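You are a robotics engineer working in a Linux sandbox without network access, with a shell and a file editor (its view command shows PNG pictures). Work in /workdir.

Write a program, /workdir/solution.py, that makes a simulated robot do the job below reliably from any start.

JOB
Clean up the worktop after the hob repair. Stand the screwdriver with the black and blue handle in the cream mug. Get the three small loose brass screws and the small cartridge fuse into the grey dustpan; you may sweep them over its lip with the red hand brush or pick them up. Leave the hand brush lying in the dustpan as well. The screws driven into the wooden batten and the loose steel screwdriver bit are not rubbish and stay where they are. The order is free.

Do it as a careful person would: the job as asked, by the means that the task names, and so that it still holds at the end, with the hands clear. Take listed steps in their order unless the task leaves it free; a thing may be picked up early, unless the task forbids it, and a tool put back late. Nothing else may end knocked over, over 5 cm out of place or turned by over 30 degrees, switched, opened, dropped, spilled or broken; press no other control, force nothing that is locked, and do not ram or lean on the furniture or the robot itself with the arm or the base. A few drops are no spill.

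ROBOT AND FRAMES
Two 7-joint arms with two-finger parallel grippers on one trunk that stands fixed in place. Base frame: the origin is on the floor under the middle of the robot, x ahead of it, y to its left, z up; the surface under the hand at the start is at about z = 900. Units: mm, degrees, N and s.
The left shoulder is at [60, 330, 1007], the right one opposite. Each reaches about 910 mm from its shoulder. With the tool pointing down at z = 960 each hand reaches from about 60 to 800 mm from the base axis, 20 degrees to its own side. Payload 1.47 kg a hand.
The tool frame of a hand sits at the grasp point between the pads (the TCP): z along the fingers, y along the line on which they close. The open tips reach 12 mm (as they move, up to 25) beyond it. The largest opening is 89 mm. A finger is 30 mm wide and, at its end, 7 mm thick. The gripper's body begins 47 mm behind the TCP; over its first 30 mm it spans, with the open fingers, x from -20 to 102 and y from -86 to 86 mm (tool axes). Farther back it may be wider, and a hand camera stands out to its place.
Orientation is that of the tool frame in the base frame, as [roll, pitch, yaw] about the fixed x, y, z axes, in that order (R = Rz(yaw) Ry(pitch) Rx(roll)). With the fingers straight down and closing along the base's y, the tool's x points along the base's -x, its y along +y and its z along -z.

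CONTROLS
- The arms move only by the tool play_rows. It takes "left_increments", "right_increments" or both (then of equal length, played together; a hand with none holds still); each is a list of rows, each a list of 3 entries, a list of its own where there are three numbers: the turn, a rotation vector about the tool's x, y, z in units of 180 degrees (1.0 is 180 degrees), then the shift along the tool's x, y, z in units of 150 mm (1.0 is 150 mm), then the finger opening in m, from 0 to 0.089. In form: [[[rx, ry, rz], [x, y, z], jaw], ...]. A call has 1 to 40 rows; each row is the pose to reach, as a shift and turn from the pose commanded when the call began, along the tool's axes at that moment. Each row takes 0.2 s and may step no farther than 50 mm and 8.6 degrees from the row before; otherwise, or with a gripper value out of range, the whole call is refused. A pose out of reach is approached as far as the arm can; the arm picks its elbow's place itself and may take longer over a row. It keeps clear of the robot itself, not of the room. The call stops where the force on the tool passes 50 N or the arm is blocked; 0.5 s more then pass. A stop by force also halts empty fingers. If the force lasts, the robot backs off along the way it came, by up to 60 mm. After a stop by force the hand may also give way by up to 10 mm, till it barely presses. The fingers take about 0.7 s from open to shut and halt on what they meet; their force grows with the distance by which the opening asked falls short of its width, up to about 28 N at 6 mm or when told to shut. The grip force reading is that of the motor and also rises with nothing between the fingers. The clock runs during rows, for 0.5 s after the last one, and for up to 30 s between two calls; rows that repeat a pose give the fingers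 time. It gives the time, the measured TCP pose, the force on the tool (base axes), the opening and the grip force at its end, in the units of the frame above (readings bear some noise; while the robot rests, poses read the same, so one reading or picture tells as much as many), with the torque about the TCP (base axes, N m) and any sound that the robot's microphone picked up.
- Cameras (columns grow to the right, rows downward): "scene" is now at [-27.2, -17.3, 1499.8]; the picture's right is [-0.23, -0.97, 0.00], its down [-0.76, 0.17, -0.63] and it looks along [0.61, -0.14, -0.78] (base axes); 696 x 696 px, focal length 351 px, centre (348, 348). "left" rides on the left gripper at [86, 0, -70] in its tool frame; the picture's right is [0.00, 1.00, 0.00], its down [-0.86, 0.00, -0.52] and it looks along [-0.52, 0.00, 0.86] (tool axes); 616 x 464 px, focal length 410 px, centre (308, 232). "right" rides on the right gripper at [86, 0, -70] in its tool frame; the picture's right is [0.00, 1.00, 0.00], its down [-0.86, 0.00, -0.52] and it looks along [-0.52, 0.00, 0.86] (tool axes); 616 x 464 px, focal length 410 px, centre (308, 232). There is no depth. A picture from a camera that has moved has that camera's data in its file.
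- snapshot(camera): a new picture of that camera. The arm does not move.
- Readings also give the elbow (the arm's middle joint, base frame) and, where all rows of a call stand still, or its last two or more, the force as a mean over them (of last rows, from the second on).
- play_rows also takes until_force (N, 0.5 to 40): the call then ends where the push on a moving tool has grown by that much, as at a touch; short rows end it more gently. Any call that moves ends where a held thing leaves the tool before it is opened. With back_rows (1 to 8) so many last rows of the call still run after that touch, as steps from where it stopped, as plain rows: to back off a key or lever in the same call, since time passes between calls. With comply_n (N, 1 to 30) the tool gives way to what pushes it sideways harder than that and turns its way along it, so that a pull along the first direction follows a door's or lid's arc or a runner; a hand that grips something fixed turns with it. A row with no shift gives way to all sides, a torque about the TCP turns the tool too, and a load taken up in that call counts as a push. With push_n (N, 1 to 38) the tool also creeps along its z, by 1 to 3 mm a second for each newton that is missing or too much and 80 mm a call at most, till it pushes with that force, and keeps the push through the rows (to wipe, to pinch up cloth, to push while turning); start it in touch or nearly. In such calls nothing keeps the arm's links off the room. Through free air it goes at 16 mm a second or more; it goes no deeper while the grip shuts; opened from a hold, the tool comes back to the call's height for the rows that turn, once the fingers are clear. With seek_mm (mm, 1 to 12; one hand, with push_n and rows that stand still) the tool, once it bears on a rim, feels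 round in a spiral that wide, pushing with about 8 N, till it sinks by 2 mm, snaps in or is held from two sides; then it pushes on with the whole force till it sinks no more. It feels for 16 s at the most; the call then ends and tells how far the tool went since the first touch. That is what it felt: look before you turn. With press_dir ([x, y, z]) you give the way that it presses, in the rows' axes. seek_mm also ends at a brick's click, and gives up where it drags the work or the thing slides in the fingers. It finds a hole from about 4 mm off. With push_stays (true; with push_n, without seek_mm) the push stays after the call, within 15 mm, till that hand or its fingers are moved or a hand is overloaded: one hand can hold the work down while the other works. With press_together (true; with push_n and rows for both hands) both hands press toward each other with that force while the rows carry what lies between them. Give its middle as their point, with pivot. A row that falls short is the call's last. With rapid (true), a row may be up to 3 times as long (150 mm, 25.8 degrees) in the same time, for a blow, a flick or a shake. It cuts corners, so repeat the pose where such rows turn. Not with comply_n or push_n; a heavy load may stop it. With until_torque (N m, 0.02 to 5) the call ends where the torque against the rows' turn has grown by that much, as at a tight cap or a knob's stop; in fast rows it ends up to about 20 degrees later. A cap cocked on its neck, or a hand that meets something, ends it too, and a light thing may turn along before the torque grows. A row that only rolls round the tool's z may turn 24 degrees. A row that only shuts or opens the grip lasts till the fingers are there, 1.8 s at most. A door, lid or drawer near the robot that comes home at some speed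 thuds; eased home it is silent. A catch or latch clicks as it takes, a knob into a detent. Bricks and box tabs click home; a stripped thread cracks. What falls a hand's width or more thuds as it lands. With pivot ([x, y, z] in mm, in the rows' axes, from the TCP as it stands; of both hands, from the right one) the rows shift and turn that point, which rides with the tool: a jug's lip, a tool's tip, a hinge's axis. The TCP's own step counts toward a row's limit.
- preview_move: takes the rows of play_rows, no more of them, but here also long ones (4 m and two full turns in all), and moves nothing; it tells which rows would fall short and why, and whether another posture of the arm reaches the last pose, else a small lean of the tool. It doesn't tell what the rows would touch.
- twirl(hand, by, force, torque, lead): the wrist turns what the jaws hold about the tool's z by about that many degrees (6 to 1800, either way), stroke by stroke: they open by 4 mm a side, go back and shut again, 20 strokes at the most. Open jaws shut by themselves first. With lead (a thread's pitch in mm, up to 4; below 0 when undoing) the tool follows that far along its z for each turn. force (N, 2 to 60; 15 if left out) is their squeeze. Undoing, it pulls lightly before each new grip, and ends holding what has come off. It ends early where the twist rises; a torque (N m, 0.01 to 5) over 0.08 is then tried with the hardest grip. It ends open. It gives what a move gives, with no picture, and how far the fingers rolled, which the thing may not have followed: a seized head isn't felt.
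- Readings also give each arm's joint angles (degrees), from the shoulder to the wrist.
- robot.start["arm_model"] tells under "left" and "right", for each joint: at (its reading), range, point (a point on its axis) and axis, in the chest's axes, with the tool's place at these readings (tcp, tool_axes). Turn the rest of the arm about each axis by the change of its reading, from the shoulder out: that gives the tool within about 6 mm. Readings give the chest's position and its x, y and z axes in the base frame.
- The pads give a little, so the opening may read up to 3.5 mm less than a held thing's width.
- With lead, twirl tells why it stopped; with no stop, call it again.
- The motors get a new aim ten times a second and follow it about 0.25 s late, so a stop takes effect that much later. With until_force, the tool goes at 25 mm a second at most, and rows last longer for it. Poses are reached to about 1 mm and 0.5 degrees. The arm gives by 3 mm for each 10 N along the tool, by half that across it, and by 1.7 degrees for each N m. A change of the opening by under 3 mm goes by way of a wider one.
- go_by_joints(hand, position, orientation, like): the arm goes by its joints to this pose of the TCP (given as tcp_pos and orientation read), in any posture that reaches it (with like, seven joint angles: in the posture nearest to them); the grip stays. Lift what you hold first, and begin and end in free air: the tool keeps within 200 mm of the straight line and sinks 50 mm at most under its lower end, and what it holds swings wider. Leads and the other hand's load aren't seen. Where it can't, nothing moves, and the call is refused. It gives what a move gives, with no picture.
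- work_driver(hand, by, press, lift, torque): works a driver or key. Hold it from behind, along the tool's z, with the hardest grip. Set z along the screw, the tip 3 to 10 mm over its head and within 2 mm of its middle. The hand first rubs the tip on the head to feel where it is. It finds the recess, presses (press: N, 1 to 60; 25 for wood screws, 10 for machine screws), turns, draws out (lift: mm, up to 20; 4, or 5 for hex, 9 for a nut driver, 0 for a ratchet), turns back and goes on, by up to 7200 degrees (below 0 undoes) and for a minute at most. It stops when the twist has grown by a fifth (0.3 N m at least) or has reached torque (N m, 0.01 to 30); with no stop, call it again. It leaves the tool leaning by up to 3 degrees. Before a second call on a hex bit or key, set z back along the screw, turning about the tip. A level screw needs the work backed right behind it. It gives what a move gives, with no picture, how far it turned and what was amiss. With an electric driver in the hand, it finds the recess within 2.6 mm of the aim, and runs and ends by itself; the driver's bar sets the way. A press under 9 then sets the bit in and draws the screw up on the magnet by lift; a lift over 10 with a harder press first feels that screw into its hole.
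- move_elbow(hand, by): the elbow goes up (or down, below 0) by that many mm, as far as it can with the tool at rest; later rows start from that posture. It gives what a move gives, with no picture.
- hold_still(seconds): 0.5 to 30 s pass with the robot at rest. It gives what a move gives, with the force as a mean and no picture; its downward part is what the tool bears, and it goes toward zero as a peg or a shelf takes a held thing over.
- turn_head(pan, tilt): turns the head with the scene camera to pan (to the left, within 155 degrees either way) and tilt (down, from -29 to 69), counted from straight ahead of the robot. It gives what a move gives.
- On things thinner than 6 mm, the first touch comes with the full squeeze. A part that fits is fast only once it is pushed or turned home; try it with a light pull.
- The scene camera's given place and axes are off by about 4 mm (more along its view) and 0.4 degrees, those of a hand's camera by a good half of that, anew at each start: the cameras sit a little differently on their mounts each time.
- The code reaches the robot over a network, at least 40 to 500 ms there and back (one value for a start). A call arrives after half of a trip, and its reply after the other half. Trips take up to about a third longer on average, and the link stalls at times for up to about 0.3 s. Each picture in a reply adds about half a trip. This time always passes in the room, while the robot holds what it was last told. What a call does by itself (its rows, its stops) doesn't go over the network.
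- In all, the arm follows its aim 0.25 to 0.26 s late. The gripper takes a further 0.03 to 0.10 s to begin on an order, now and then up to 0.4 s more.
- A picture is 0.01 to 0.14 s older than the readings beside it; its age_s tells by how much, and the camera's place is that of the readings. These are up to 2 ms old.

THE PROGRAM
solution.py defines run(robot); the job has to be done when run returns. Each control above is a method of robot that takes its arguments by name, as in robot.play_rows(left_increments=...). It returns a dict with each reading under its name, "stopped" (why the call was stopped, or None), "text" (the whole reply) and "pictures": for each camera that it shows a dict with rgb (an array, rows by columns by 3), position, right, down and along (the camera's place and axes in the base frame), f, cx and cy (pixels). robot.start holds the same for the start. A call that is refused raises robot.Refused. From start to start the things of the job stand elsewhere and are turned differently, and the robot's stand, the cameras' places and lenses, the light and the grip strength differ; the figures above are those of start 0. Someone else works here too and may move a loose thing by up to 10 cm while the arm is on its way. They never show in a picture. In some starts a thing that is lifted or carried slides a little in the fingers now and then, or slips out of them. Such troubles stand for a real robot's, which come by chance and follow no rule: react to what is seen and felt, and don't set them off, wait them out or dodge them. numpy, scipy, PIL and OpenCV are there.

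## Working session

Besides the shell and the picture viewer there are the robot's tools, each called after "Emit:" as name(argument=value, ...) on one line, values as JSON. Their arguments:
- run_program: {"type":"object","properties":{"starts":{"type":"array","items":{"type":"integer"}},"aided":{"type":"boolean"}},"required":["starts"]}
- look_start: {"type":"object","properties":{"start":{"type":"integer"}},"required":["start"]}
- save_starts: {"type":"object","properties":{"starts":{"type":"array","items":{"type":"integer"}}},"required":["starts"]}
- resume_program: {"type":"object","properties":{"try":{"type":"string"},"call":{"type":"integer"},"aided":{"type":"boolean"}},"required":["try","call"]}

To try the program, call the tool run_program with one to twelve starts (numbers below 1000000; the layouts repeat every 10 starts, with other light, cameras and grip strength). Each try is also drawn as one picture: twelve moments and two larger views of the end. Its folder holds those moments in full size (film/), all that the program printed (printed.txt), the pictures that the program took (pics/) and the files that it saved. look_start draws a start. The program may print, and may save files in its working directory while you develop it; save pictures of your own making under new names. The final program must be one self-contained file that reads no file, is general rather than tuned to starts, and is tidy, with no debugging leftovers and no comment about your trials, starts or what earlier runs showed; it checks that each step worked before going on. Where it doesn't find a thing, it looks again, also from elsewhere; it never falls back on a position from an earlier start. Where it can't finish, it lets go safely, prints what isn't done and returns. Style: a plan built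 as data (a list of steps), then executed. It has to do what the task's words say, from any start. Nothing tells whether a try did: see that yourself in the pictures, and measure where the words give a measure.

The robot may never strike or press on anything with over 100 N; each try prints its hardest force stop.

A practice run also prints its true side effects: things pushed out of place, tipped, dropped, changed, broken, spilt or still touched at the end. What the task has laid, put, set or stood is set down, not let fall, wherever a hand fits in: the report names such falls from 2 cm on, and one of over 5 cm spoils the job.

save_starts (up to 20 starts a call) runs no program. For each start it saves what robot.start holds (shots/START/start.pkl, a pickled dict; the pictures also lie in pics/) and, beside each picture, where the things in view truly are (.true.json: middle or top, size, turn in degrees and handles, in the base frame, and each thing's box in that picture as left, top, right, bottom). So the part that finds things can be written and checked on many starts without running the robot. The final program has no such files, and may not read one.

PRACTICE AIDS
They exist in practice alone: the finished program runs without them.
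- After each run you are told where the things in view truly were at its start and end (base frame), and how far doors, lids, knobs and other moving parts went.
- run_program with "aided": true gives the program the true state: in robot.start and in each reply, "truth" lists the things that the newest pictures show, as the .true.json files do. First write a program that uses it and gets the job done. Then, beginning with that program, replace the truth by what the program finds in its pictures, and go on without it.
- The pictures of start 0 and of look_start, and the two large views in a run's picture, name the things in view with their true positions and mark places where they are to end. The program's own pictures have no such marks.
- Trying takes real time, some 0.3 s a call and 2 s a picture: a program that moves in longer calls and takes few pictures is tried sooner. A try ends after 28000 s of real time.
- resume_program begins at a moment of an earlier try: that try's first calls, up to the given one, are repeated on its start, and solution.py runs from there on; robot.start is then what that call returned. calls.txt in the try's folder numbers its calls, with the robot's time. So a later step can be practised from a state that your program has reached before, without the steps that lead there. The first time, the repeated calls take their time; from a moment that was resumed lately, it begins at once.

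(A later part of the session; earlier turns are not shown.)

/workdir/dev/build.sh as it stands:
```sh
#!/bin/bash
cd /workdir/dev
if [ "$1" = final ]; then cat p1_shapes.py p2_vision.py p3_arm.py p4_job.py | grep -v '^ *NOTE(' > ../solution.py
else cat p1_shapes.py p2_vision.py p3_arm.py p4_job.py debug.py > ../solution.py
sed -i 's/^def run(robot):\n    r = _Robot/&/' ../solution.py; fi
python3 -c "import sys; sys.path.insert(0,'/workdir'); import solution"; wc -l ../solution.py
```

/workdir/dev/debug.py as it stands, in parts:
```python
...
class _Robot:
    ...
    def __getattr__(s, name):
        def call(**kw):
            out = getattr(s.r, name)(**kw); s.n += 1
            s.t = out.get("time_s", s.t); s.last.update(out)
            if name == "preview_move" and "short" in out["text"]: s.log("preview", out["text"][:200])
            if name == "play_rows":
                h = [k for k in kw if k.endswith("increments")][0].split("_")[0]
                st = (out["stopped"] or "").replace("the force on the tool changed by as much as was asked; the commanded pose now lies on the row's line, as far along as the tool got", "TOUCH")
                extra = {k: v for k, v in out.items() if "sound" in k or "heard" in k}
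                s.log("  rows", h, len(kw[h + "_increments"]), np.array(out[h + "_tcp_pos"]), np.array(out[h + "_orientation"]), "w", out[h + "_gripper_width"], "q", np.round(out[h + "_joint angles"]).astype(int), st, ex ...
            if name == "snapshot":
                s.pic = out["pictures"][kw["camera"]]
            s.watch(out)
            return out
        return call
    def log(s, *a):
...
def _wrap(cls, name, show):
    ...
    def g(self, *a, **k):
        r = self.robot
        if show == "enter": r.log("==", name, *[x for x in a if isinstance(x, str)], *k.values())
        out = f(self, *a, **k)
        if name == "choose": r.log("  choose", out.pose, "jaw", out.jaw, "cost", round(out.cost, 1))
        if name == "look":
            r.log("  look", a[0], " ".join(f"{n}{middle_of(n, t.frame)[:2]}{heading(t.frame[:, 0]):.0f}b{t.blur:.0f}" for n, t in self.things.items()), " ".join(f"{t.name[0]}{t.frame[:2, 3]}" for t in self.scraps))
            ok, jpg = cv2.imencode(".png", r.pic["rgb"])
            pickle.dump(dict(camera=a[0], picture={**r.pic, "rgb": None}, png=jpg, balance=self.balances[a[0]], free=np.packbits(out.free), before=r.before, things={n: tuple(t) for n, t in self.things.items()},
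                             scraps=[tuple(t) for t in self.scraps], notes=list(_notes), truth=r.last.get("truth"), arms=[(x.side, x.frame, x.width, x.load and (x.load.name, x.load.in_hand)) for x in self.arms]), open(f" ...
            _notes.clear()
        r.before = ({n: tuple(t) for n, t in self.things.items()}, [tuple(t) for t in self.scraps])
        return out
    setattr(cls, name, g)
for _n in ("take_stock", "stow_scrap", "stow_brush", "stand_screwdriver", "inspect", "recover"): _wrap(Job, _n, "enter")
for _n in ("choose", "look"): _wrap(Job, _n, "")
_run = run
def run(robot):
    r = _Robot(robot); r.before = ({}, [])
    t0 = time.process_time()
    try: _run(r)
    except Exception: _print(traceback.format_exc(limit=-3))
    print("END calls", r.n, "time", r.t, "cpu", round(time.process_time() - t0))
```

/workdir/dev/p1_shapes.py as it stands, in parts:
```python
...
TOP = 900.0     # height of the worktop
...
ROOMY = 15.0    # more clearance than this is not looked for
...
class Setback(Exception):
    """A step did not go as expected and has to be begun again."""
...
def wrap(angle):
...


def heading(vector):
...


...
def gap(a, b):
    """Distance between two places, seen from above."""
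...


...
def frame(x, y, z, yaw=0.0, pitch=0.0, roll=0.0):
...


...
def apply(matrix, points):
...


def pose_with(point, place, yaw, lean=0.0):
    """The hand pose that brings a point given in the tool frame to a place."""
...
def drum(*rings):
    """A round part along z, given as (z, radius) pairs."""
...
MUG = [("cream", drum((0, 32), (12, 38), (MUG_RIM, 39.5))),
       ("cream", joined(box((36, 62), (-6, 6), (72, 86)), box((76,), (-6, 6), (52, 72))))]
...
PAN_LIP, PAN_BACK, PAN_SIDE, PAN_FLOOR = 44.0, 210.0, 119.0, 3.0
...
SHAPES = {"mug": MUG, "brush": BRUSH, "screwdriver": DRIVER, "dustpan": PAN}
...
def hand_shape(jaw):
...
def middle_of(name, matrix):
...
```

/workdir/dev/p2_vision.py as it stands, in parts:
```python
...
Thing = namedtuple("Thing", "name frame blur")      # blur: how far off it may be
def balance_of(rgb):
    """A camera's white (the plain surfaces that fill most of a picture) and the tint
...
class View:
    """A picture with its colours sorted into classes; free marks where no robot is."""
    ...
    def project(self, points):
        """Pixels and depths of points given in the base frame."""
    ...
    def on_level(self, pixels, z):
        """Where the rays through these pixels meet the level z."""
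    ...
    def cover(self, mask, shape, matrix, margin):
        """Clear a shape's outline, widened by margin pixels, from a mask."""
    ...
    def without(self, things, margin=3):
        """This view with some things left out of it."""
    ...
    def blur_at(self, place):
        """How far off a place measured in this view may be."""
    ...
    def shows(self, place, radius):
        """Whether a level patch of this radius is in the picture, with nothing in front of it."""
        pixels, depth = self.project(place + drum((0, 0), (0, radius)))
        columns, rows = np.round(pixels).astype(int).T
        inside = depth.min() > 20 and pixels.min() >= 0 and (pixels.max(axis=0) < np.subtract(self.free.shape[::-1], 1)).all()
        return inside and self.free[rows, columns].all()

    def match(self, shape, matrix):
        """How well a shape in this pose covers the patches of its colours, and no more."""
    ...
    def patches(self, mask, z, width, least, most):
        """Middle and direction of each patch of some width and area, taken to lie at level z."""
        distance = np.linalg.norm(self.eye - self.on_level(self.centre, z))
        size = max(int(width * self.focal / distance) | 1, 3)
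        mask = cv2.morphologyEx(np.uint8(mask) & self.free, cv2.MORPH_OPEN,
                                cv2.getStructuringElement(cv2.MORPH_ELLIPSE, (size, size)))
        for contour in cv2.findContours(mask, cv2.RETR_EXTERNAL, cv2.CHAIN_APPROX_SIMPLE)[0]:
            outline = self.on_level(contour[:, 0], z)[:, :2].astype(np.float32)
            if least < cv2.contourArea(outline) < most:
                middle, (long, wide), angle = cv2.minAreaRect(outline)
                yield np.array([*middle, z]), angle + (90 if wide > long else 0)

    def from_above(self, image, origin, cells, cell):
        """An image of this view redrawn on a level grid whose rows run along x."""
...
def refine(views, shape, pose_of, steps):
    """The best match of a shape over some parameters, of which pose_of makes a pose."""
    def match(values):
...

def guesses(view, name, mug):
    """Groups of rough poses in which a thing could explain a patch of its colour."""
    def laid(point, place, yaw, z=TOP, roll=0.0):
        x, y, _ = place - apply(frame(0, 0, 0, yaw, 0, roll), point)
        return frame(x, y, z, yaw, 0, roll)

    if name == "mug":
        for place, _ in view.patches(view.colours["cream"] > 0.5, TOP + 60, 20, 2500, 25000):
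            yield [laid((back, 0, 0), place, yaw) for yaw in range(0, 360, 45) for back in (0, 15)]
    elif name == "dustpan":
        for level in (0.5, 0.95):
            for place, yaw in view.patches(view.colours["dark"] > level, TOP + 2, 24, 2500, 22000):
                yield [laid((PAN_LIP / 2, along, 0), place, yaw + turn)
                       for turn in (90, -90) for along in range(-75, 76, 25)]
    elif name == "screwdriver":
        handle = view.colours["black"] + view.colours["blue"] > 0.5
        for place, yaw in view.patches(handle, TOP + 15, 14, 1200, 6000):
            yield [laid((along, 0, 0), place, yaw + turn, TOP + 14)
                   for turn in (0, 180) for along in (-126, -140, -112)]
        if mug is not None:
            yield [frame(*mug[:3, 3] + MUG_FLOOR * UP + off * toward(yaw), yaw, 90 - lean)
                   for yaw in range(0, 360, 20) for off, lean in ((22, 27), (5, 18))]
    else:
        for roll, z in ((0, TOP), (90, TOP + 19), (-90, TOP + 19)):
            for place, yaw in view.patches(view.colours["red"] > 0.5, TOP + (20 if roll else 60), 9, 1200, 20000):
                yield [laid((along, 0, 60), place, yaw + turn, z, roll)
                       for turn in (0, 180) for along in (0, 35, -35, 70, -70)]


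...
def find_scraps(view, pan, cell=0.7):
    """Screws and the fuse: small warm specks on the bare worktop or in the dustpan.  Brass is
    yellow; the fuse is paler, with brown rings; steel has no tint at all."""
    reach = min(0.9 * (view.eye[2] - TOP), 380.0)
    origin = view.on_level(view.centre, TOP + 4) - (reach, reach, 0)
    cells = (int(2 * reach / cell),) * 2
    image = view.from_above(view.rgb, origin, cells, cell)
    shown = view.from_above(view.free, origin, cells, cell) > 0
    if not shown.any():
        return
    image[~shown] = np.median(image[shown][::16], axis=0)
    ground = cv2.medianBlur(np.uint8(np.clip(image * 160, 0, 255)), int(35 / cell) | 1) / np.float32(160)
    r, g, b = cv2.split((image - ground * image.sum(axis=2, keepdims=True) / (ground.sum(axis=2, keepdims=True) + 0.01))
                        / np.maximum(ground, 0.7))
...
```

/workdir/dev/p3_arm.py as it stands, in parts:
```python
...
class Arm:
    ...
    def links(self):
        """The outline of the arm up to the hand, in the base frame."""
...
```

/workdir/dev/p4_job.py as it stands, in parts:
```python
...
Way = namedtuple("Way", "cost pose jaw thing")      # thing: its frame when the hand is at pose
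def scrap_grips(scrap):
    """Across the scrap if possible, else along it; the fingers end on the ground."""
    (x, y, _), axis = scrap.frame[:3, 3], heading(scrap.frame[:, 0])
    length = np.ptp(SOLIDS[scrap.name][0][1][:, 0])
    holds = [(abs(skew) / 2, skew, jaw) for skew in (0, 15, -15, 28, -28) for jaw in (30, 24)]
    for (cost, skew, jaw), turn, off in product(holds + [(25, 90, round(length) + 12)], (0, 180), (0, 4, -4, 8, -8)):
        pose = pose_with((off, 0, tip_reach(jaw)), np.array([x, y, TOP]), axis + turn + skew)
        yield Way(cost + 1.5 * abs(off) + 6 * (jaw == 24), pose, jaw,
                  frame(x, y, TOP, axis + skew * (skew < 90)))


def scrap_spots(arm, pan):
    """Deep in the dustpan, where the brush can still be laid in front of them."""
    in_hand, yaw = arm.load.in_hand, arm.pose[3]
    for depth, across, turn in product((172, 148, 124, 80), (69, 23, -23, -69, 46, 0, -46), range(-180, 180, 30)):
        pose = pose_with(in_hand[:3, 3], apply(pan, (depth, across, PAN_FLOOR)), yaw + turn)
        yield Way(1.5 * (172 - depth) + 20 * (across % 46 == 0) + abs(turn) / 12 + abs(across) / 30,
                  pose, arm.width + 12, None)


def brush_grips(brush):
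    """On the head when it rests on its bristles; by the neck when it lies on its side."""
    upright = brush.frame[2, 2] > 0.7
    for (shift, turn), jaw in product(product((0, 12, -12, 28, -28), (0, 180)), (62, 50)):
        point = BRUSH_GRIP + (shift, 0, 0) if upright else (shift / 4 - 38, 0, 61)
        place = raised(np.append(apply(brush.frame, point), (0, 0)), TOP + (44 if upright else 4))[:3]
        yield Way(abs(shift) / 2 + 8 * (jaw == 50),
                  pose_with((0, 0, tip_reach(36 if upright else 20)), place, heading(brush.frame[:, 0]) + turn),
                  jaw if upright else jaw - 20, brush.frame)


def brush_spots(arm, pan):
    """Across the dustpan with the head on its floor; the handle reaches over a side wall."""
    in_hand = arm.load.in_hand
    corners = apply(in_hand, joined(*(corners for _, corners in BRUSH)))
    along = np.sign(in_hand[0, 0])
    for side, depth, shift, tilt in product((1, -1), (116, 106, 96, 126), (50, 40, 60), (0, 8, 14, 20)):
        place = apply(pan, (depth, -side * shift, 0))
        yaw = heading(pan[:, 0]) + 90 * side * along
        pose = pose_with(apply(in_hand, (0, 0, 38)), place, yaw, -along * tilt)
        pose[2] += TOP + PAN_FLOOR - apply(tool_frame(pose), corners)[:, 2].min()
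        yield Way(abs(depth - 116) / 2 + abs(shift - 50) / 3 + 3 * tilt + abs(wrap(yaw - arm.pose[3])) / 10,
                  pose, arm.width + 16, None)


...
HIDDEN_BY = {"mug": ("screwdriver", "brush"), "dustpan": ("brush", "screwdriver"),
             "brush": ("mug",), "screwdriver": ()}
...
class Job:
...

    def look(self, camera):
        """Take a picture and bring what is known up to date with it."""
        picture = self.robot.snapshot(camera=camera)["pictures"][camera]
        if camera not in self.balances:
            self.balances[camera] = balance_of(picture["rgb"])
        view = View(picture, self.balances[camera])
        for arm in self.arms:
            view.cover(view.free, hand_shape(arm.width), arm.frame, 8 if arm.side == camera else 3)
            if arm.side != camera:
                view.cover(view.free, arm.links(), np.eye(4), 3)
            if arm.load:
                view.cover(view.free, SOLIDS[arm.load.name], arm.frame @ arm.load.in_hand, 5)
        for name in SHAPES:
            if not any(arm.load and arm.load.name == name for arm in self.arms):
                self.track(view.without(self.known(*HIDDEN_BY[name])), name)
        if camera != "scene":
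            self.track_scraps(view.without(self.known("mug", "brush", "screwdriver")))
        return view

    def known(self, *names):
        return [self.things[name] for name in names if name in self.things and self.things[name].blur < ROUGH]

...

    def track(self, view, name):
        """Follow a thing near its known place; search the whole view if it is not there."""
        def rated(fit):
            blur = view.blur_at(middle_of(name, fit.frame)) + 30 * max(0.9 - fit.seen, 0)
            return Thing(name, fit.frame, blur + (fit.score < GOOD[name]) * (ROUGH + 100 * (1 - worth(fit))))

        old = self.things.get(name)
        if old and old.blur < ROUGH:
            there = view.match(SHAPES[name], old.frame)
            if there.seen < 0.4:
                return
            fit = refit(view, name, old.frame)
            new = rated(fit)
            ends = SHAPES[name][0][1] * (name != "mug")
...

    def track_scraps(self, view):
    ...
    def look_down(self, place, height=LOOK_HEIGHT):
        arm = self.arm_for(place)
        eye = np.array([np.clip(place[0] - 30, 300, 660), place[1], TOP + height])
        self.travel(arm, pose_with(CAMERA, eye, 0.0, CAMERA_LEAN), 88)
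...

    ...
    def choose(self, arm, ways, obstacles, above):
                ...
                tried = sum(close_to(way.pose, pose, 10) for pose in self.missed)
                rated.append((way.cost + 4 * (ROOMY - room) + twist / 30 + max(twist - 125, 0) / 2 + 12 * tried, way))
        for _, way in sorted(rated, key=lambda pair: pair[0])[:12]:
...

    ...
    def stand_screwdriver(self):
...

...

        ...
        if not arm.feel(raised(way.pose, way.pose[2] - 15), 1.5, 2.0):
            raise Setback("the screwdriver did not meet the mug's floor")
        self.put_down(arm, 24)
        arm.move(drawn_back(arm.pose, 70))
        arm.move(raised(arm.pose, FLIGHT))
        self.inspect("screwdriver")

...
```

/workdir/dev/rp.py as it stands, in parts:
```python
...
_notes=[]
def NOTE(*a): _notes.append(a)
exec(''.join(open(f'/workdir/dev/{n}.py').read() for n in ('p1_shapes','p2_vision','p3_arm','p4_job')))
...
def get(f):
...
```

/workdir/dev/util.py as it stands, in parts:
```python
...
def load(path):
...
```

View /workdir/dev/v.png

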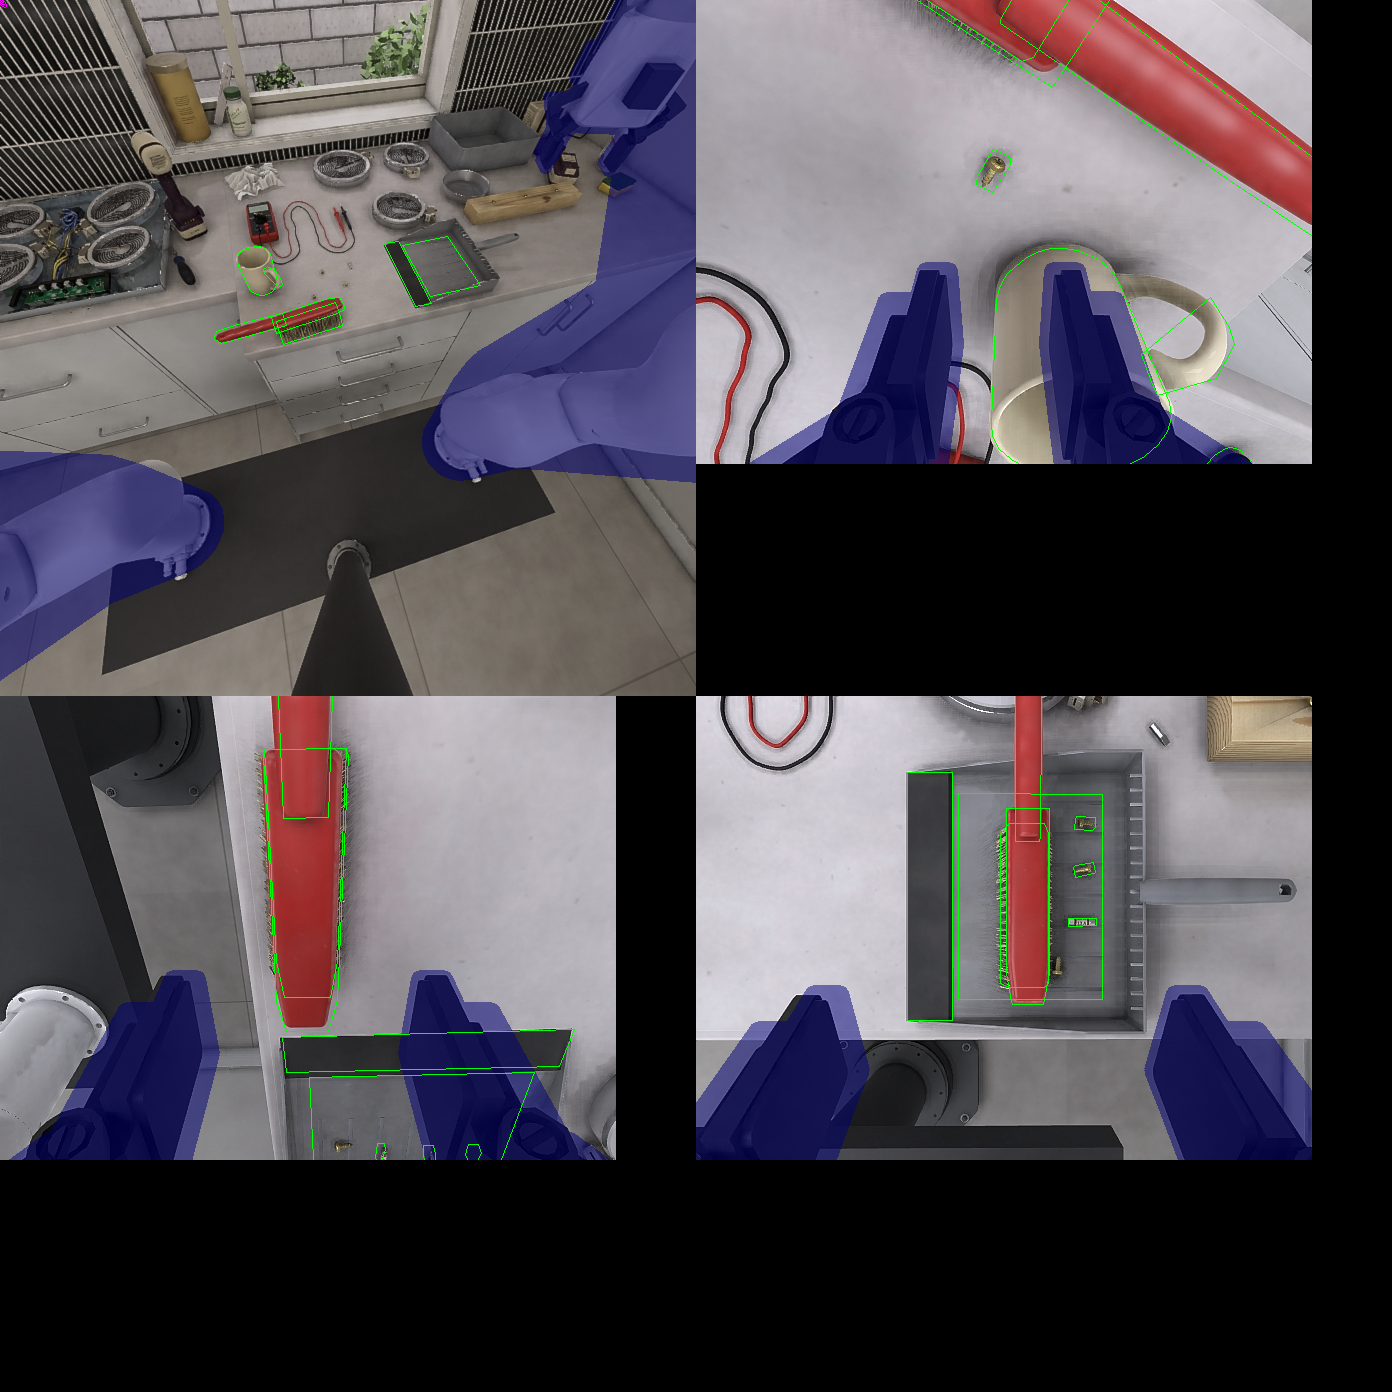

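```bash
cd /workdir/dev; python3 - <<'E'
s=open('p2_vision.py').read()
s=s.replace('''            if least < cv2.contourArea(outline) < most:
                middle, (long, wide), angle = cv2.minAreaRect(outline)
                yield''','''            middle, (long, wide), angle = cv2.minAreaRect(outline)
            if least < cv2.contourArea(outline) < most and 180 < middle[0] < 860 and abs(middle[1]) < 900:
                yield''')
s=s.replace('''        """Middle and direction of each patch of some width and area, taken to lie at level z."""''','''        """Middle and direction of each patch of some width and area within the arms' reach,
        taken to lie at level z."""''')
s=s.replace('''        """Whether a level patch of this radius is in the picture, with nothing in front of it."""
        pixels, depth = self.project(place + drum((0, 0), (0, radius)))
        columns, rows = np.round(pixels).astype(int).T
        inside = depth.min() > 20 and pixels.min() >= 0 and (pixels.max(axis=0) < np.subtract(self.free.shape[::-1], 1)).all()
        return inside and self.free[rows, columns].all()
''','''        """Whether a level patch of this radius is seen from above, with nothing in front of it."""
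        if gap(place, self.eye) > 0.7 * (self.eye[2] - TOP):
            return False
        return self.from_above(self.free, place - (radius, radius, 0), (9, 9), radius / 4).all()
''')
s=s.replace('''    reach = min(0.9 * (view.eye[2] - TOP), 380.0)
    origin = view.on_level(view.centre, TOP + 4) - (reach, reach, 0)
''','''    reach = 0.8 * (view.eye[2] - TOP) + 30
    origin = np.array([*view.eye[:2] - reach, TOP + 4])
''')
s=s.replace('''def guesses(''','''def refit_held(views, name, hand, in_hand):
    """How a thing sits in the hand now: it may have slid along itself and tipped between the pads."""
    def slid(values):
        return frame(0, 0, 12, 0, values[1]) @ frame(0, 0, -12) @ in_hand @ frame(values[0], 0, 0)

    shape = SHAPES[name]
    if name == "screwdriver":
        shape = [shape[1], shape[0], shape[2]]      # its black merges with the fingers', its blue does not
    before = np.mean([view.match(shape, hand @ in_hand).score for view in views])
    fit = refine(views, shape, lambda values: hand @ slid(values), (10, 6))
    HELD(name, before, fit, hand, in_hand)
    return np.linalg.solve(hand, fit.frame) if fit.score > max(before + 0.06, 0.6) else in_hand


def guesses(''')
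open('p2_vision.py','w').write(s)

s=open('p4_job.py').read()
s=s.replace('''yield Way(cost + 1.5 * abs(off) + 6''','''yield Way(cost + 0.45 * off ** 2 + 6''')
s=s.replace('''way.cost + 4 * (ROOMY - room) +''','''way.cost + 0.3 * (ROOMY - room) ** 2 +''')
a=s.index('    in_hand, yaw = arm.load.in_hand, arm.pose[3]'); b=s.index('def brush_grips')
s=s[:a]+'''    for depth, across, turn in product((170, 145, 120, 80), (68, 23, -23, -68, 45, 0, -45), range(0, 360, 45)):
        yaw = heading(pan[:, 0]) + turn
        pose = pose_with(arm.load.in_hand[:3, 3], apply(pan, (depth, across, PAN_FLOOR)), yaw)
        yield Way(2.5 * (170 - depth) + 30 * (across % 45 == 0) + abs(wrap(yaw - arm.pose[3])) / 20,
                  pose, arm.width + 12, None)


'''+s[b:]
s=s.replace('(116, 106, 96, 126)','(110, 100, 90, 120)').replace('abs(depth - 116)','abs(depth - 110)')
a=s.index('    def look(self, camera):'); b=s.index('    def known(')
s=s[:a]+'''    def picture(self, camera):
        """A new view, with the robot left out of it."""
        picture = self.robot.snapshot(camera=camera)["pictures"][camera]
        if camera not in self.balances:
            self.balances[camera] = balance_of(picture["rgb"])
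        view = View(picture, self.balances[camera])
        for arm in self.arms:
            view.cover(view.free, hand_shape(arm.width), arm.frame, 8 if arm.side == camera else 3)
            if arm.side != camera:
                view.cover(view.free, arm.links(), np.eye(4), 3)
        return view

    def look(self, camera):
        """Bring what is known up to date with a new picture."""
        view, hidden = self.picture(camera), []
        for arm in self.arms:
            if arm.load and arm.load.name in SHAPES:
                views = [view, self.picture(arm.side)]
                arm.load = arm.load._replace(in_hand=refit_held(views, arm.load.name, arm.frame, arm.load.in_hand))
                hidden.append(Thing(arm.load.name, arm.frame @ arm.load.in_hand, 0))
        view = view.without(hidden)
        for name in SHAPES:
            if all(name != load.name for load in hidden):
                self.track(view, name)
        if camera != "scene":
            self.track_scraps(view.without(self.known("mug", "brush", "screwdriver")))

'''+s[b:]
s=s.replace('''    def track(self, view, name):
        """Follow a thing near its known place; search the whole view if it is not there."""
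        def rated(fit):
            blur = view.blur_at(middle_of(name, fit.frame)) + 30 * max(0.9 - fit.seen, 0)
''','''    def track(self, whole, name):
        """Follow a thing near its known place; search the whole view if it is not there."""
        view = whole.without(self.known(*HIDDEN_BY[name]))

        def rated(fit):
            unseen = max(0.9 - whole.match(SHAPES[name], fit.frame).seen, 0)
            blur = view.blur_at(middle_of(name, fit.frame)) + 30 * unseen
''')
s=s.replace('''np.clip(place[0] - 30, 300, 660), place[1], TOP + height''','''np.clip(place[0] - 30, 300, 660), np.clip(place[1], -700, 700), TOP + height''')
s=s.replace('''            raise Setback("the screwdriver did not meet the mug's floor")
''','''            raise Setback("the screwdriver did not meet the mug's floor")
        held = Thing("screwdriver", arm.frame @ arm.load.in_hand, 0)
        MUGSCORE(self.picture(arm.side).without([held]).match(MUG, self.things["mug"].frame))
''')
open('p4_job.py','w').write(s)

s=open('debug.py').read()
a=s.index('        if name == "look":'); b=s.index('        return out\n    setattr')
s=s[:a]+'''        if name == "picture":
            r.pics.append((r.n, a[0], r.pic, out, r.last.get("truth")))
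        if name == "look":
            r.log("  look", a[0], " ".join(f"{n}{middle_of(n, t.frame)[:2]}{heading(t.frame[:, 0]):.0f}b{t.blur:.0f}" for n, t in self.things.items()), " ".join(f"{t.name[0]}{t.frame[:2, 3]}" for t in self.scraps))
        if name in ("look", "put_down"):
            for n, camera, pic, view, truth in r.pics:
                pickle.dump(dict(camera=camera, picture={**pic, "rgb": None}, png=cv2.imencode(".png", pic["rgb"])[1], balance=self.balances[camera], free=np.packbits(view.free), before=before, things={n: tuple(t) for n, t in self.things.items()},
                             scraps=[tuple(t) for t in self.scraps], notes=list(_notes), truth=truth, arms=[(x.side, x.frame, x.width, x.load and (x.load.name, x.load.in_hand)) for x in self.arms]), open(f"look{n:03d}.pkl", "wb"))
            _notes.clear(); r.pics.clear()
'''+s[b:]
s=s.replace('''        out = f(self, *a, **k)
''','''        before = ({n: tuple(t) for n, t in self.things.items()}, [tuple(t) for t in self.scraps])
        out = f(self, *a, **k)
''')
s=s.replace('("choose", "look")','("choose", "look", "picture", "put_down")').replace('r.before = ({}, [])','r.pics = []; global _r; _r = r')
s=s.replace('''_KEEP =''','''def HELD(name, before, fit, hand, in_hand):
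    d = np.linalg.solve(hand @ in_hand, fit.frame); n = np.linalg.solve(hand, fit.frame)
    _r.log("  held", name, f"{before:.2f} -> {fit.score:.2f} seen {fit.seen:.2f} shift", d[:3, 3], "pitch", round(wrap(heading(n[[0, 2], 0]) - heading(in_hand[[0, 2], 0])), 1))
def MUGSCORE(fit): _r.log("  mugscore", round(fit.score, 2), round(fit.seen, 2))
_KEEP =''')
open('debug.py','w').write(s)
s=open('rp.py').read()
s=s.replace("def NOTE(*a)","def HELD(*a): pass\ndef NOTE(*a)")
open('rp.py','w').write(s)
E
sed -i "s/grep -v '^ \*NOTE('/grep -vE '^ *(NOTE|HELD|MUGSCORE)\\\\('/" build.sh; cat build.sh; ./build.sh
```

```text
#!/bin/bash
cd /workdir/dev
if [ "$1" = final ]; then cat p1_shapes.py p2_vision.py p3_arm.py p4_job.py | grep -vE '^ *(NOTE|HELD|MUGSCORE)\(' > ../solution.py
else cat p1_shapes.py p2_vision.py p3_arm.py p4_job.py debug.py > ../solution.py
sed -i 's/^def run(robot):\n    r = _Robot/&/' ../solution.py; fi
python3 -c "import sys; sys.path.insert(0,'/workdir'); import solution"; wc -l ../solution.py
1174 ../solution.py
```

Emit:
run_program(starts=[1011,2022,30033,4044,505055,6066,77777,888], aided=true)

```text
start 1011: the program ran to its end; ended at 246 s after 159 calls; force stops 0; side effects: none; picture: runs/010_start1011/film.png
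truly, at the start (base frame, mm): bit screwdriver middle [622.0, 303.0, 914.0], turned 108.0 degrees; case screw middle [444.0, -107.0, 904.0], turned -50.0 degrees; dustpan middle [440.0, -428.0, 932.0], turned 90.0 degrees; case screw middle [505.0, -60.0, 904.0], turned -90.0 degrees; case screw middle [425.0, -20.0, 904.0], turned -90.0 degrees; 13 amp fuse middle [507.0, -140.0, 903.0], turned -90.0 degrees; hand brush middle [362.0, 61.0, 939.0], turned 86.0 degrees; front right outer spade middle [713.0, 565.0, 937.0], turned 80.0 degrees; mug middle [487.0, 131.0, 947.0], turned 17.0 degrees; small heating element middle [705.0, 465.0, 934.0], turned 80.0 degrees; front right inner spade middle [737.0, 559.0, 936.0], turned 80.0 degrees; front right black wire middle [735.0, 592.0, 930.0]
truly, at the end (base frame, mm): bit screwdriver middle [472.0, 107.0, 993.0], turned 170.0 degrees; dustpan middle [440.0, -428.0, 932.0], turned 90.0 degrees; case screw middle [415.0, -433.0, 907.0], turned -175.0 degrees; 13 amp fuse middle [372.0, -432.0, 906.0], turned -179.0 degrees; hand brush middle [393.0, -370.0, 943.0], turned 0.0 degrees
truly, parts that move: meter dial turns from 0 (shut) to 165 (open) degrees: 0 at the start, 0 to 0 on the way, 0 at the end; top tool drawer slides from 0 (shut) to 420 (open) mm: 0 at the start, 0 to 0 on the way, 0 at the end; second tool drawer slides from 0 (shut) to 420 (open) mm: 0 at the start, 0 to 0 on the way, 0 at the end
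END calls 159 time 245.6 cpu 34

start 2022: the program ran to its end; ended at 258 s after 159 calls; force stops 0; side effects: none; picture: runs/010_start2022/film.png
truly, at the start (base frame, mm): bit screwdriver middle [572.0, 353.0, 914.0], turned 108.0 degrees; case screw middle [394.0, -57.0, 904.0], turned -50.0 degrees; dustpan middle [390.0, -378.0, 932.0], turned 90.0 degrees; case screw middle [455.0, -10.0, 904.0], turned -90.0 degrees; case screw middle [375.0, 30.0, 904.0], turned -90.0 degrees; 13 amp fuse middle [457.0, -90.0, 903.0], turned -90.0 degrees; hand brush middle [311.0, -29.0, 939.0], turned -98.0 degrees; mug middle [460.0, 166.0, 947.0], turned -104.0 degrees; black lead plug middle [623.0, 132.0, 943.0], turned -90.0 degrees; red lead plug middle [623.0, 108.0, 943.0], turned -90.0 degrees; black test lead middle [607.0, 2.0, 905.0]; black test probe middle [667.0, -134.0, 907.0], turned -90.0 degrees; red test probe middle [667.0, -110.0, 907.0], turned -90.0 degrees; red test lead middle [642.0, 2.0, 905.0]; scorched heating element middle [631.0, -315.0, 914.0], turned -120.0 degrees; meter dial middle [678.0, 120.0, 939.0], turned to 0.0 degrees (shut 0.0, open 165.0)
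truly, at the end (base frame, mm): bit screwdriver middle [463.0, 165.0, 993.0], turned 168.0 degrees; dustpan middle [391.0, -377.0, 932.0], turned 90.0 degrees; case screw middle [372.0, -383.0, 907.0], turned -171.0 degrees; case screw middle [415.0, -383.0, 907.0], turned -171.0 degrees; 13 amp fuse middle [324.0, -381.0, 906.0], turned -180.0 degrees; hand brush middle [449.0, -321.0, 943.0], turned -180.0 degrees; support batten middle [555.0, -680.0, 922.0], turned -90.0 degrees
truly, parts that move: meter dial turns from 0 (shut) to 165 (open) degrees: 0 at the start, 0 to 0 on the way, 0 at the end; top tool drawer slides from 0 (shut) to 420 (open) mm: 0 at the start, 0 to 0 on the way, 0 at the end; second tool drawer slides from 0 (shut) to 420 (open) mm: 0 at the start, 0 to 0 on the way, 0 at the end
END calls 159 time 257.8 cpu 33

start 30033: the program ran to its end; ended at 269 s after 162 calls; force stops 0; side effects: none; picture: runs/010_start30033/film.png
truly, at the start (base frame, mm): bit screwdriver middle [672.0, 353.0, 914.0], turned 108.0 degrees; case screw middle [494.0, -57.0, 904.0], turned -50.0 degrees; dustpan middle [490.0, -378.0, 932.0], turned 90.0 degrees; case screw middle [555.0, -10.0, 904.0], turned -90.0 degrees; case screw middle [475.0, 30.0, 904.0], turned -90.0 degrees; 13 amp fuse middle [557.0, -90.0, 903.0], turned -90.0 degrees; hand brush middle [390.0, 91.0, 939.0], turned -90.0 degrees; mug middle [490.0, 111.0, 947.0], turned 85.0 degrees
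truly, at the end (base frame, mm): bit screwdriver middle [490.0, 74.0, 993.0], turned 173.0 degrees; dustpan middle [491.0, -378.0, 932.0], turned 90.0 degrees; 13 amp fuse middle [428.0, -378.0, 906.0], turned 0.0 degrees; hand brush middle [542.0, -322.0, 943.0], turned -180.0 degrees
truly, parts that move: meter dial turns from 0 (shut) to 165 (open) degrees: 0 at the start, 0 to 0 on the way, 0 at the end; top tool drawer slides from 0 (shut) to 420 (open) mm: 0 at the start, 0 to 0 on the way, 0 at the end; second tool drawer slides from 0 (shut) to 420 (open) mm: 0 at the start, 0 to 0 on the way, 0 at the end
END calls 162 time 269.0 cpu 34

start 4044: the program ran to its end; ended at 312 s after 159 calls; force stops 0; side effects: none; picture: runs/010_start4044/film.png
truly, at the start (base frame, mm): bit screwdriver middle [622.0, 303.0, 914.0], turned 108.0 degrees; mug top [437.0, 111.0, 907.0], turned -49.0 degrees; case screw middle [444.0, -107.0, 904.0], turned -50.0 degrees; dustpan middle [440.0, -428.0, 932.0], turned 90.0 degrees; case screw middle [505.0, -60.0, 904.0], turned -90.0 degrees; case screw middle [425.0, -20.0, 904.0], turned -90.0 degrees; 13 amp fuse middle [507.0, -140.0, 903.0], turned -90.0 degrees; hand brush middle [340.0, 41.0, 939.0], turned -90.0 degrees; mug middle [449.0, 97.0, 947.0], turned -49.0 degrees; black test lead middle [657.0, -48.0, 905.0]; black test probe middle [717.0, -184.0, 907.0], turned -90.0 degrees; red test probe middle [717.0, -160.0, 907.0], turned -90.0 degrees
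truly, at the end (base frame, mm): bit screwdriver middle [434.0, 92.0, 993.0], turned 168.0 degrees; dustpan middle [440.0, -428.0, 932.0], turned 90.0 degrees; case screw middle [416.0, -433.0, 907.0], turned -175.0 degrees; 13 amp fuse middle [371.0, -430.0, 906.0], turned -180.0 degrees; hand brush middle [496.0, -369.0, 943.0], turned -180.0 degrees
truly, parts that move: meter dial turns from 0 (shut) to 165 (open) degrees: 0 at the start, 0 to 0 on the way, 0 at the end; top tool drawer slides from 0 (shut) to 420 (open) mm: 0 at the start, 0 to 0 on the way, 0 at the end; second tool drawer slides from 0 (shut) to 420 (open) mm: 0 at the start, 0 to 0 on the way, 0 at the end
END calls 159 time 311.4 cpu 32

start 505055: the program ran to its end; ended at 274 s after 160 calls; force stops 0; side effects: none; picture: runs/010_start505055/film.png
truly, at the start (base frame, mm): bit screwdriver middle [672.0, 253.0, 914.0], turned 108.0 degrees; case screw middle [494.0, -157.0, 904.0], turned -50.0 degrees; dustpan middle [490.0, -478.0, 932.0], turned 90.0 degrees; case screw middle [555.0, -110.0, 904.0], turned -90.0 degrees; case screw middle [475.0, -70.0, 904.0], turned -90.0 degrees; 13 amp fuse middle [557.0, -190.0, 903.0], turned -90.0 degrees; hand brush middle [379.0, 18.0, 939.0], turned -82.0 degrees; front right outer spade middle [763.0, 515.0, 937.0], turned 80.0 degrees; small heating element middle [755.0, 415.0, 934.0], turned 80.0 degrees
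truly, at the end (base frame, mm): bit screwdriver middle [551.0, 33.0, 993.0], turned 167.0 degrees; dustpan middle [490.0, -478.0, 932.0], turned 90.0 degrees; hand brush middle [545.0, -418.0, 943.0], turned -180.0 degrees
truly, parts that move: meter dial turns from 0 (shut) to 165 (open) degrees: 0 at the start, 0 to 0 on the way, 0 at the end; top tool drawer slides from 0 (shut) to 420 (open) mm: 0 at the start, 0 to 0 on the way, 0 at the end; second tool drawer slides from 0 (shut) to 420 (open) mm: 0 at the start, 0 to 0 on the way, 0 at the end; slim cupboard door turns from 0 (shut) to 100 (open) degrees: 0 at the start, 0 to 0 on the way, 0 at the end
END calls 160 time 273.5 cpu 33

start 6066: the program ran to its end; ended at 334 s after 245 calls; force stops 0; side effects: none; picture: runs/010_start6066/film.png
truly, at the start (base frame, mm): bit screwdriver middle [622.0, 253.0, 914.0], turned 108.0 degrees; mug top [461.0, 78.0, 907.0], turned -102.0 degrees; case screw middle [444.0, -157.0, 904.0], turned -50.0 degrees; dustpan middle [440.0, -478.0, 932.0], turned 90.0 degrees; case screw middle [505.0, -110.0, 904.0], turned -90.0 degrees; case screw middle [425.0, -70.0, 904.0], turned -90.0 degrees; 13 amp fuse middle [507.0, -190.0, 903.0], turned -90.0 degrees; hand brush middle [344.0, -30.0, 939.0], turned -80.0 degrees; mug middle [457.0, 60.0, 947.0], turned -102.0 degrees; black lead plug middle [673.0, 32.0, 943.0], turned -90.0 degrees; red lead plug middle [673.0, 8.0, 943.0], turned -90.0 degrees; black test lead middle [657.0, -98.0, 905.0]; meter dial middle [728.0, 20.0, 939.0], turned to 0.0 degrees (shut 0.0, open 165.0); multimeter middle [740.0, 20.0, 919.0], turned -90.0 degrees; red test lead middle [692.0, -98.0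, 905.0]; impact driver middle [790.0, 234.0, 1039.0], turned -67.0 degrees
truly, at the end (base frame, mm): bit screwdriver middle [457.0, 58.0, 993.0], turned 166.0 degrees; dustpan middle [440.0, -478.0, 932.0], turned 90.0 degrees; 13 amp fuse middle [371.0, -480.0, 906.0], turned 179.0 degrees; hand brush middle [494.0, -422.0, 943.0], turned 180.0 degrees
truly, parts that move: meter dial turns from 0 (shut) to 165 (open) degrees: 0 at the start, 0 to 0 on the way, 0 at the end; top tool drawer slides from 0 (shut) to 420 (open) mm: 0 at the start, 0 to 0 on the way, 0 at the end; second tool drawer slides from 0 (shut) to 420 (open) mm: 0 at the start, 0 to 0 on the way, 0 at the end
Setback: the thing to grip does not keep still
Setback: the thing to grip does not keep still
Setback: the thing to grip does not keep still
Setback: the thing to grip does not keep still
END calls 245 time 333.7 cpu 50

start 77777: the program ran to its end; ended at 243 s after 158 calls; force stops 0; side effects: none; picture: runs/010_start77777/film.png
truly, at the start (base frame, mm): bit screwdriver middle [622.0, 303.0, 914.0], turned 108.0 degrees; mug top [550.0, 133.0, 907.0], turned 176.0 degrees; case screw middle [444.0, -107.0, 904.0], turned -50.0 degrees; dustpan middle [440.0, -428.0, 932.0], turned 90.0 degrees; case screw middle [505.0, -60.0, 904.0], turned -90.0 degrees; case screw middle [425.0, -20.0, 904.0], turned -90.0 degrees; 13 amp fuse middle [507.0, -140.0, 903.0], turned -90.0 degrees; hand brush middle [334.0, -36.0, 939.0], turned -95.0 degrees; mug middle [532.0, 134.0, 947.0], turned 176.0 degrees
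truly, at the end (base frame, mm): bit screwdriver middle [551.0, 103.0, 993.0], turned 169.0 degrees; dustpan middle [440.0, -428.0, 932.0], turned 90.0 degrees; case screw middle [416.0, -433.0, 907.0], turned -178.0 degrees; 13 amp fuse middle [371.0, -432.0, 906.0], turned -179.0 degrees; hand brush middle [497.0, -370.0, 943.0], turned -180.0 degrees
truly, parts that move: meter dial turns from 0 (shut) to 165 (open) degrees: 0 at the start, 0 to 0 on the way, 0 at the end; top tool drawer slides from 0 (shut) to 420 (open) mm: 0 at the start, 0 to 0 on the way, 0 at the end; second tool drawer slides from 0 (shut) to 420 (open) mm: 0 at the start, 0 to 0 on the way, 0 at the end
END calls 158 time 242.8 cpu 32

start 888: the program ran to its end; ended at 269 s after 159 calls; force stops 0; side effects: none; picture: runs/010_start888/film.png
truly, at the start (base frame, mm): bit screwdriver middle [622.0, 303.0, 914.0], turned 108.0 degrees; mug top [490.0, 71.0, 907.0], turned 112.0 degrees; case screw middle [444.0, -106.0, 904.0], turned -50.0 degrees; dustpan middle [440.0, -428.0, 932.0], turned 90.0 degrees; case screw middle [505.0, -60.0, 904.0], turned -90.0 degrees; case screw middle [425.0, -20.0, 904.0], turned -90.0 degrees; 13 amp fuse middle [507.0, -140.0, 903.0], turned -90.0 degrees; hand brush middle [373.0, -2.0, 939.0], turned -92.0 degrees; mug middle [483.0, 88.0, 947.0], turned 112.0 degrees; black lead plug middle [673.0, 82.0, 943.0], turned -90.0 degrees; red lead plug middle [673.0, 58.0, 943.0], turned -90.0 degrees; black test lead middle [657.0, -48.0, 905.0]; meter dial middle [728.0, 70.0, 939.0], turned to 0.0 degrees (shut 0.0, open 165.0)
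truly, at the end (base frame, mm): bit screwdriver middle [490.0, 52.0, 992.0], turned 174.0 degrees; mug top [490.0, 71.0, 907.0], turned 112.0 degrees; dustpan middle [441.0, -428.0, 932.0], turned 90.0 degrees; case screw middle [415.0, -426.0, 907.0], turned 177.0 degrees; 13 amp fuse middle [372.0, -426.0, 906.0], turned 180.0 degrees; hand brush middle [490.0, -366.0, 943.0], turned -180.0 degrees
truly, parts that move: meter dial turns from 0 (shut) to 165 (open) degrees: 0 at the start, 0 to 0 on the way, 0 at the end; top tool drawer slides from 0 (shut) to 420 (open) mm: 0 at the start, 0 to 0 on the way, 0 at the end; second tool drawer slides from 0 (shut) to 420 (open) mm: 0 at the start, 0 to 0 on the way, 0 at the end; slim cupboard door turns from 0 (shut) to 100 (open) degrees: 0 at the start, 0 to 0 on the way, 0 at the end
END calls 159 time 268.9 cpu 32
```

```bash
cd /workdir; for r in runs/010_*; do echo $r; grep -E "held|mugscore" $r/log.txt | sed -e 's/  */ /g; s/^\[[0-9]* [0-9]*s\]//; s/held //; s/screwdriver/d/; s/brush/b/; s/seen //; s/shift //; s/pitch //' | tr '\n' '|'; echo; done; grep -n -B22 -m1 "!! Setback" runs/010_start6066/log.txt | sed -e 's/  */ /g; s/ q \[.*\]//' | cut -c1-240
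```

```text
runs/010_start1011
 b 0.82 -> 0.83 0.62 [4.4 0. 0.1] 0.2| b 0.86 -> 0.86 0.68 [ 3.8 -0. 0.4] 0.6| b 0.85 -> 0.88 0.52 [12.3 0. -0.2] -0.4| d 0.47 -> 0.50 0.50 [-2.4 -0. 0.2] -0.1| d 0.45 -> 0.48 0.59 [ -3.6 0. -11.6] 5.0| d 0.64 -> 0.72 0.97 [-4. 0. -8.7] 3.8| mugscore 0.81 0.38|
runs/010_start2022
 b 0.39 -> 0.82 0.61 [ 7.4 -0. -3.5] 5.4| b 0.80 -> 0.81 0.63 [-0.9 -0. -0.4] 0.5| b 0.78 -> 0.81 0.50 [-2.4 0. -1.4] 1.8| d 0.46 -> 0.50 0.50 [-2.4 0. 1.6] -0.7| d 0.44 -> 0.50 0.53 [-4.3 -0. -9.9] 4.3| d 0.71 -> 0.80 0.96 [-3.8 0. -8.2] 3.6| mugscore 0.87 0.32|
runs/010_start30033
 b 0.41 -> 0.82 0.62 [ 4.4 -0. -3.7] 5.2| b 0.39 -> 0.85 0.62 [-0. 0. -0.2] 0.2| b 0.37 -> 0.82 0.47 [ 4.8 -0. 0.4] -0.6| d 0.49 -> 0.50 0.50 [-1.4 0. -3. ] 1.3| d 0.47 -> 0.48 0.51 [-1.4 0. -3.3] 1.4| d 0.68 -> 0.70 0.96 [-1. -0. 0.9] -0.4| mugscore 0.89 0.32|
runs/010_start4044
 b 0.39 -> 0.79 0.61 [10.1 0. -2.9] 4.8| b 0.81 -> 0.81 0.63 [-1.4 -0. -0.1] 0.1| b 0.83 -> 0.85 0.49 [-3. -0. -0.7] 1.0| d 0.47 -> 0.49 0.50 [-2.3 0. -2.3] 1.0| d 0.46 -> 0.48 0.50 [-1.8 0. -2.8] 1.2| d 0.61 -> 0.68 0.88 [-3.7 0. 4.4] -1.9| mugscore 0.9 0.33|
runs/010_start505055
 b 0.39 -> 0.84 0.62 [ 9.5 0. -2.8] 4.5| b 0.37 -> 0.84 0.63 [-0.7 -0. -0.2] 0.3| b 0.85 -> 0.86 0.49 [-1. -0. -0.3] 0.5| d 0.48 -> 0.49 0.50 [-1. 0. -1.8] 0.8| d 0.47 -> 0.50 0.62 [-2.7 -0. -8.4] 3.7| d 0.73 -> 0.79 0.99 [ -2.8 -0. -10.6] 4.6| mugscore 0.9 0.32|
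runs/010_start6066
 b 0.40 -> 0.81 0.61 [ 8.1 -0. -3.5] 5.5| b 0.83 -> 0.83 0.63 [-0.1 0. 0.2] -0.3| b 0.83 -> 0.84 0.51 [ 0.1 -0. -0.1] 0.1| d 0.50 -> 0.50 0.50 [-0.8 0. -4.9] 2.1| d 0.68 -> 0.73 0.53 [-1.1 0. 0.6] -0.3| d 0.71 -> 0.71 0.99 [ 0. 0. -2.9] 1.2| mugscore 0.95 0.31|
runs/010_start77777
 b 0.40 -> 0.83 0.62 [ 7.6 -0. -3.4] 5.2| b 0.81 -> 0.82 0.63 [ 0.7 -0. 0.1] -0.2| b 0.84 -> 0.85 0.49 [-1.6 0. -0.1] 0.2| d 0.47 -> 0.49 0.50 [ 1.3 0. 12. ] -5.0| d 0.58 -> 0.76 0.61 [-6.4 -0. -8.9] 4.0| d 0.77 -> 0.80 0.97 [-1. -0. -9.8] 4.4| mugscore 0.78 0.37|
runs/010_start888
 b 0.38 -> 0.39 0.37 [-4.3 0. 0.2] -0.3| b 0.39 -> 0.84 0.63 [ 5.3 0. -3.9] 5.7| b 0.79 -> 0.80 0.49 [-0.1 0. -0.3] 0.4| d 0.44 -> 0.46 0.50 [-2.7 -0. -8.1] 3.5| d 0.41 -> 0.44 0.52 [ -3.2 0. -10.1] 4.4| d 0.53 -> 0.56 0.93 [-1.4 -0. 2.3] -1.0| mugscore 0.88 0.25|
88-[68 110s] TRUTH case screw [ 416. -483. 913.] -179.0 78
89-[69 112s] rows right 11 [ 416.4 -478.3 928.5] [-179.8 0.2 -89.9] w 9.7 stopped in row 8 (right hand): TOUCH 
90-[69 112s] TRUTH case screw [ 417. -482. 907.] -178.0 77
91-[70 112s] rows right 1 [ 416.3 -477.9 930.8] [179.7 0.4 -90. ] w 9.7 
92-[71 113s] rows right 1 [ 417.2 -478.3 930.9] [-179.9 0.2 -90. ] w 22.6 
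93-[72 114s] rows right 3 [ 416.4 -475.8 1050. ] [-179.8 0.2 -90. ] w 22.6 
94-[73 114s] look right mug[455.2 59.7]-103b4 brush[341.5 -28.8]-80b3 screwdriver[628.1 254.3]18b4 dustpan[ 438.1 -404.1]-90b4 f[ 369.7 -476.7] s[ 415.9 -477.1] s[ 507.4 -473. ] s[421.1 -71.5]
95-[74 114s] choose [421.1 -71.5 924.7 356.9 0. ] jaw 30 cost 0.0
96-[75 118s] rows right 12 [ 419.6 -73. 1035.7] [179.6 0.2 -3.2] w 30.2 
97-[76 118s] look right mug[455.2 59.7]-103b4 brush[341.5 -28.8]-80b3 screwdriver[628.1 254.3]18b4 dustpan[ 438.1 -404.1]-90b4 s[421.4 -70.4] f[ 369.7 -476.7] s[ 415.9 -477.1] s[ 507.4 -473. ]
98-[77 118s] choose [421.4 -70.4 924.7 373.7 0. ] jaw 30 cost 7.5
99-[78 121s] rows right 4 [ 423.2 -70.3 1033.8] [-179.7 0.1 13.9] w 30.2 
100-[79 121s] look right mug[455.2 59.7]-103b4 brush[341.5 -28.8]-80b3 screwdriver[628.1 254.3]18b4 dustpan[ 438.1 -404.1]-90b4 s[421.1 -70.8] f[ 369.7 -476.7] s[ 415.9 -477.1] s[ 507.4 -473. ]
101-[80 121s] choose [421.1 -70.8 924.7 1.2 0. ] jaw 30 cost 0.0
102-[81 122s] rows right 2 [ 420.6 -71.2 1033.7] [-179.9 -0.2 1.2] w 30.2 
103-[82 122s] look right mug[455.2 59.7]-103b4 brush[341.5 -28.8]-80b3 screwdriver[628.1 254.3]18b4 dustpan[ 438.1 -404.1]-90b4 s[421.4 -70.6] f[ 369.7 -476.7] s[ 415.9 -477.1] s[ 507.4 -473. ]
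104-[83 122s] choose [421.4 -70.6 924.7 374.4 0. ] jaw 30 cost 7.5
105-[84 124s] rows right 2 [ 422.1 -70.6 1035.4] [179.8 -0.1 14.2] w 30.2 
106-[85 124s] look right mug[455.2 59.7]-103b4 brush[341.5 -28.8]-80b3 screwdriver[628.1 254.3]18b4 dustpan[ 438.1 -404.1]-90b4 s[421. -71.] f[ 369.7 -476.7] s[ 415.9 -477.1] s[ 507.4 -473. ]
107-[86 124s] choose [421. -71. 924.7 0.9 0. ] jaw 30 cost 0.0
108-[87 126s] rows right 2 [ 421. -70.6 1035.3] [-180. 0.3 1.2] w 30.2 
109-[88 126s] look right mug[455.2 59.7]-103b4 brush[341.5 -28.8]-80b3 screwdriver[628.1 254.3]18b4 dustpan[ 438.1 -404.1]-90b4 s[421.2 -70.8] f[ 369.7 -476.7] s[ 415.9 -477.1] s[ 507.4 -473. ]
110:!! Setback: the thing to grip does not keep still
```

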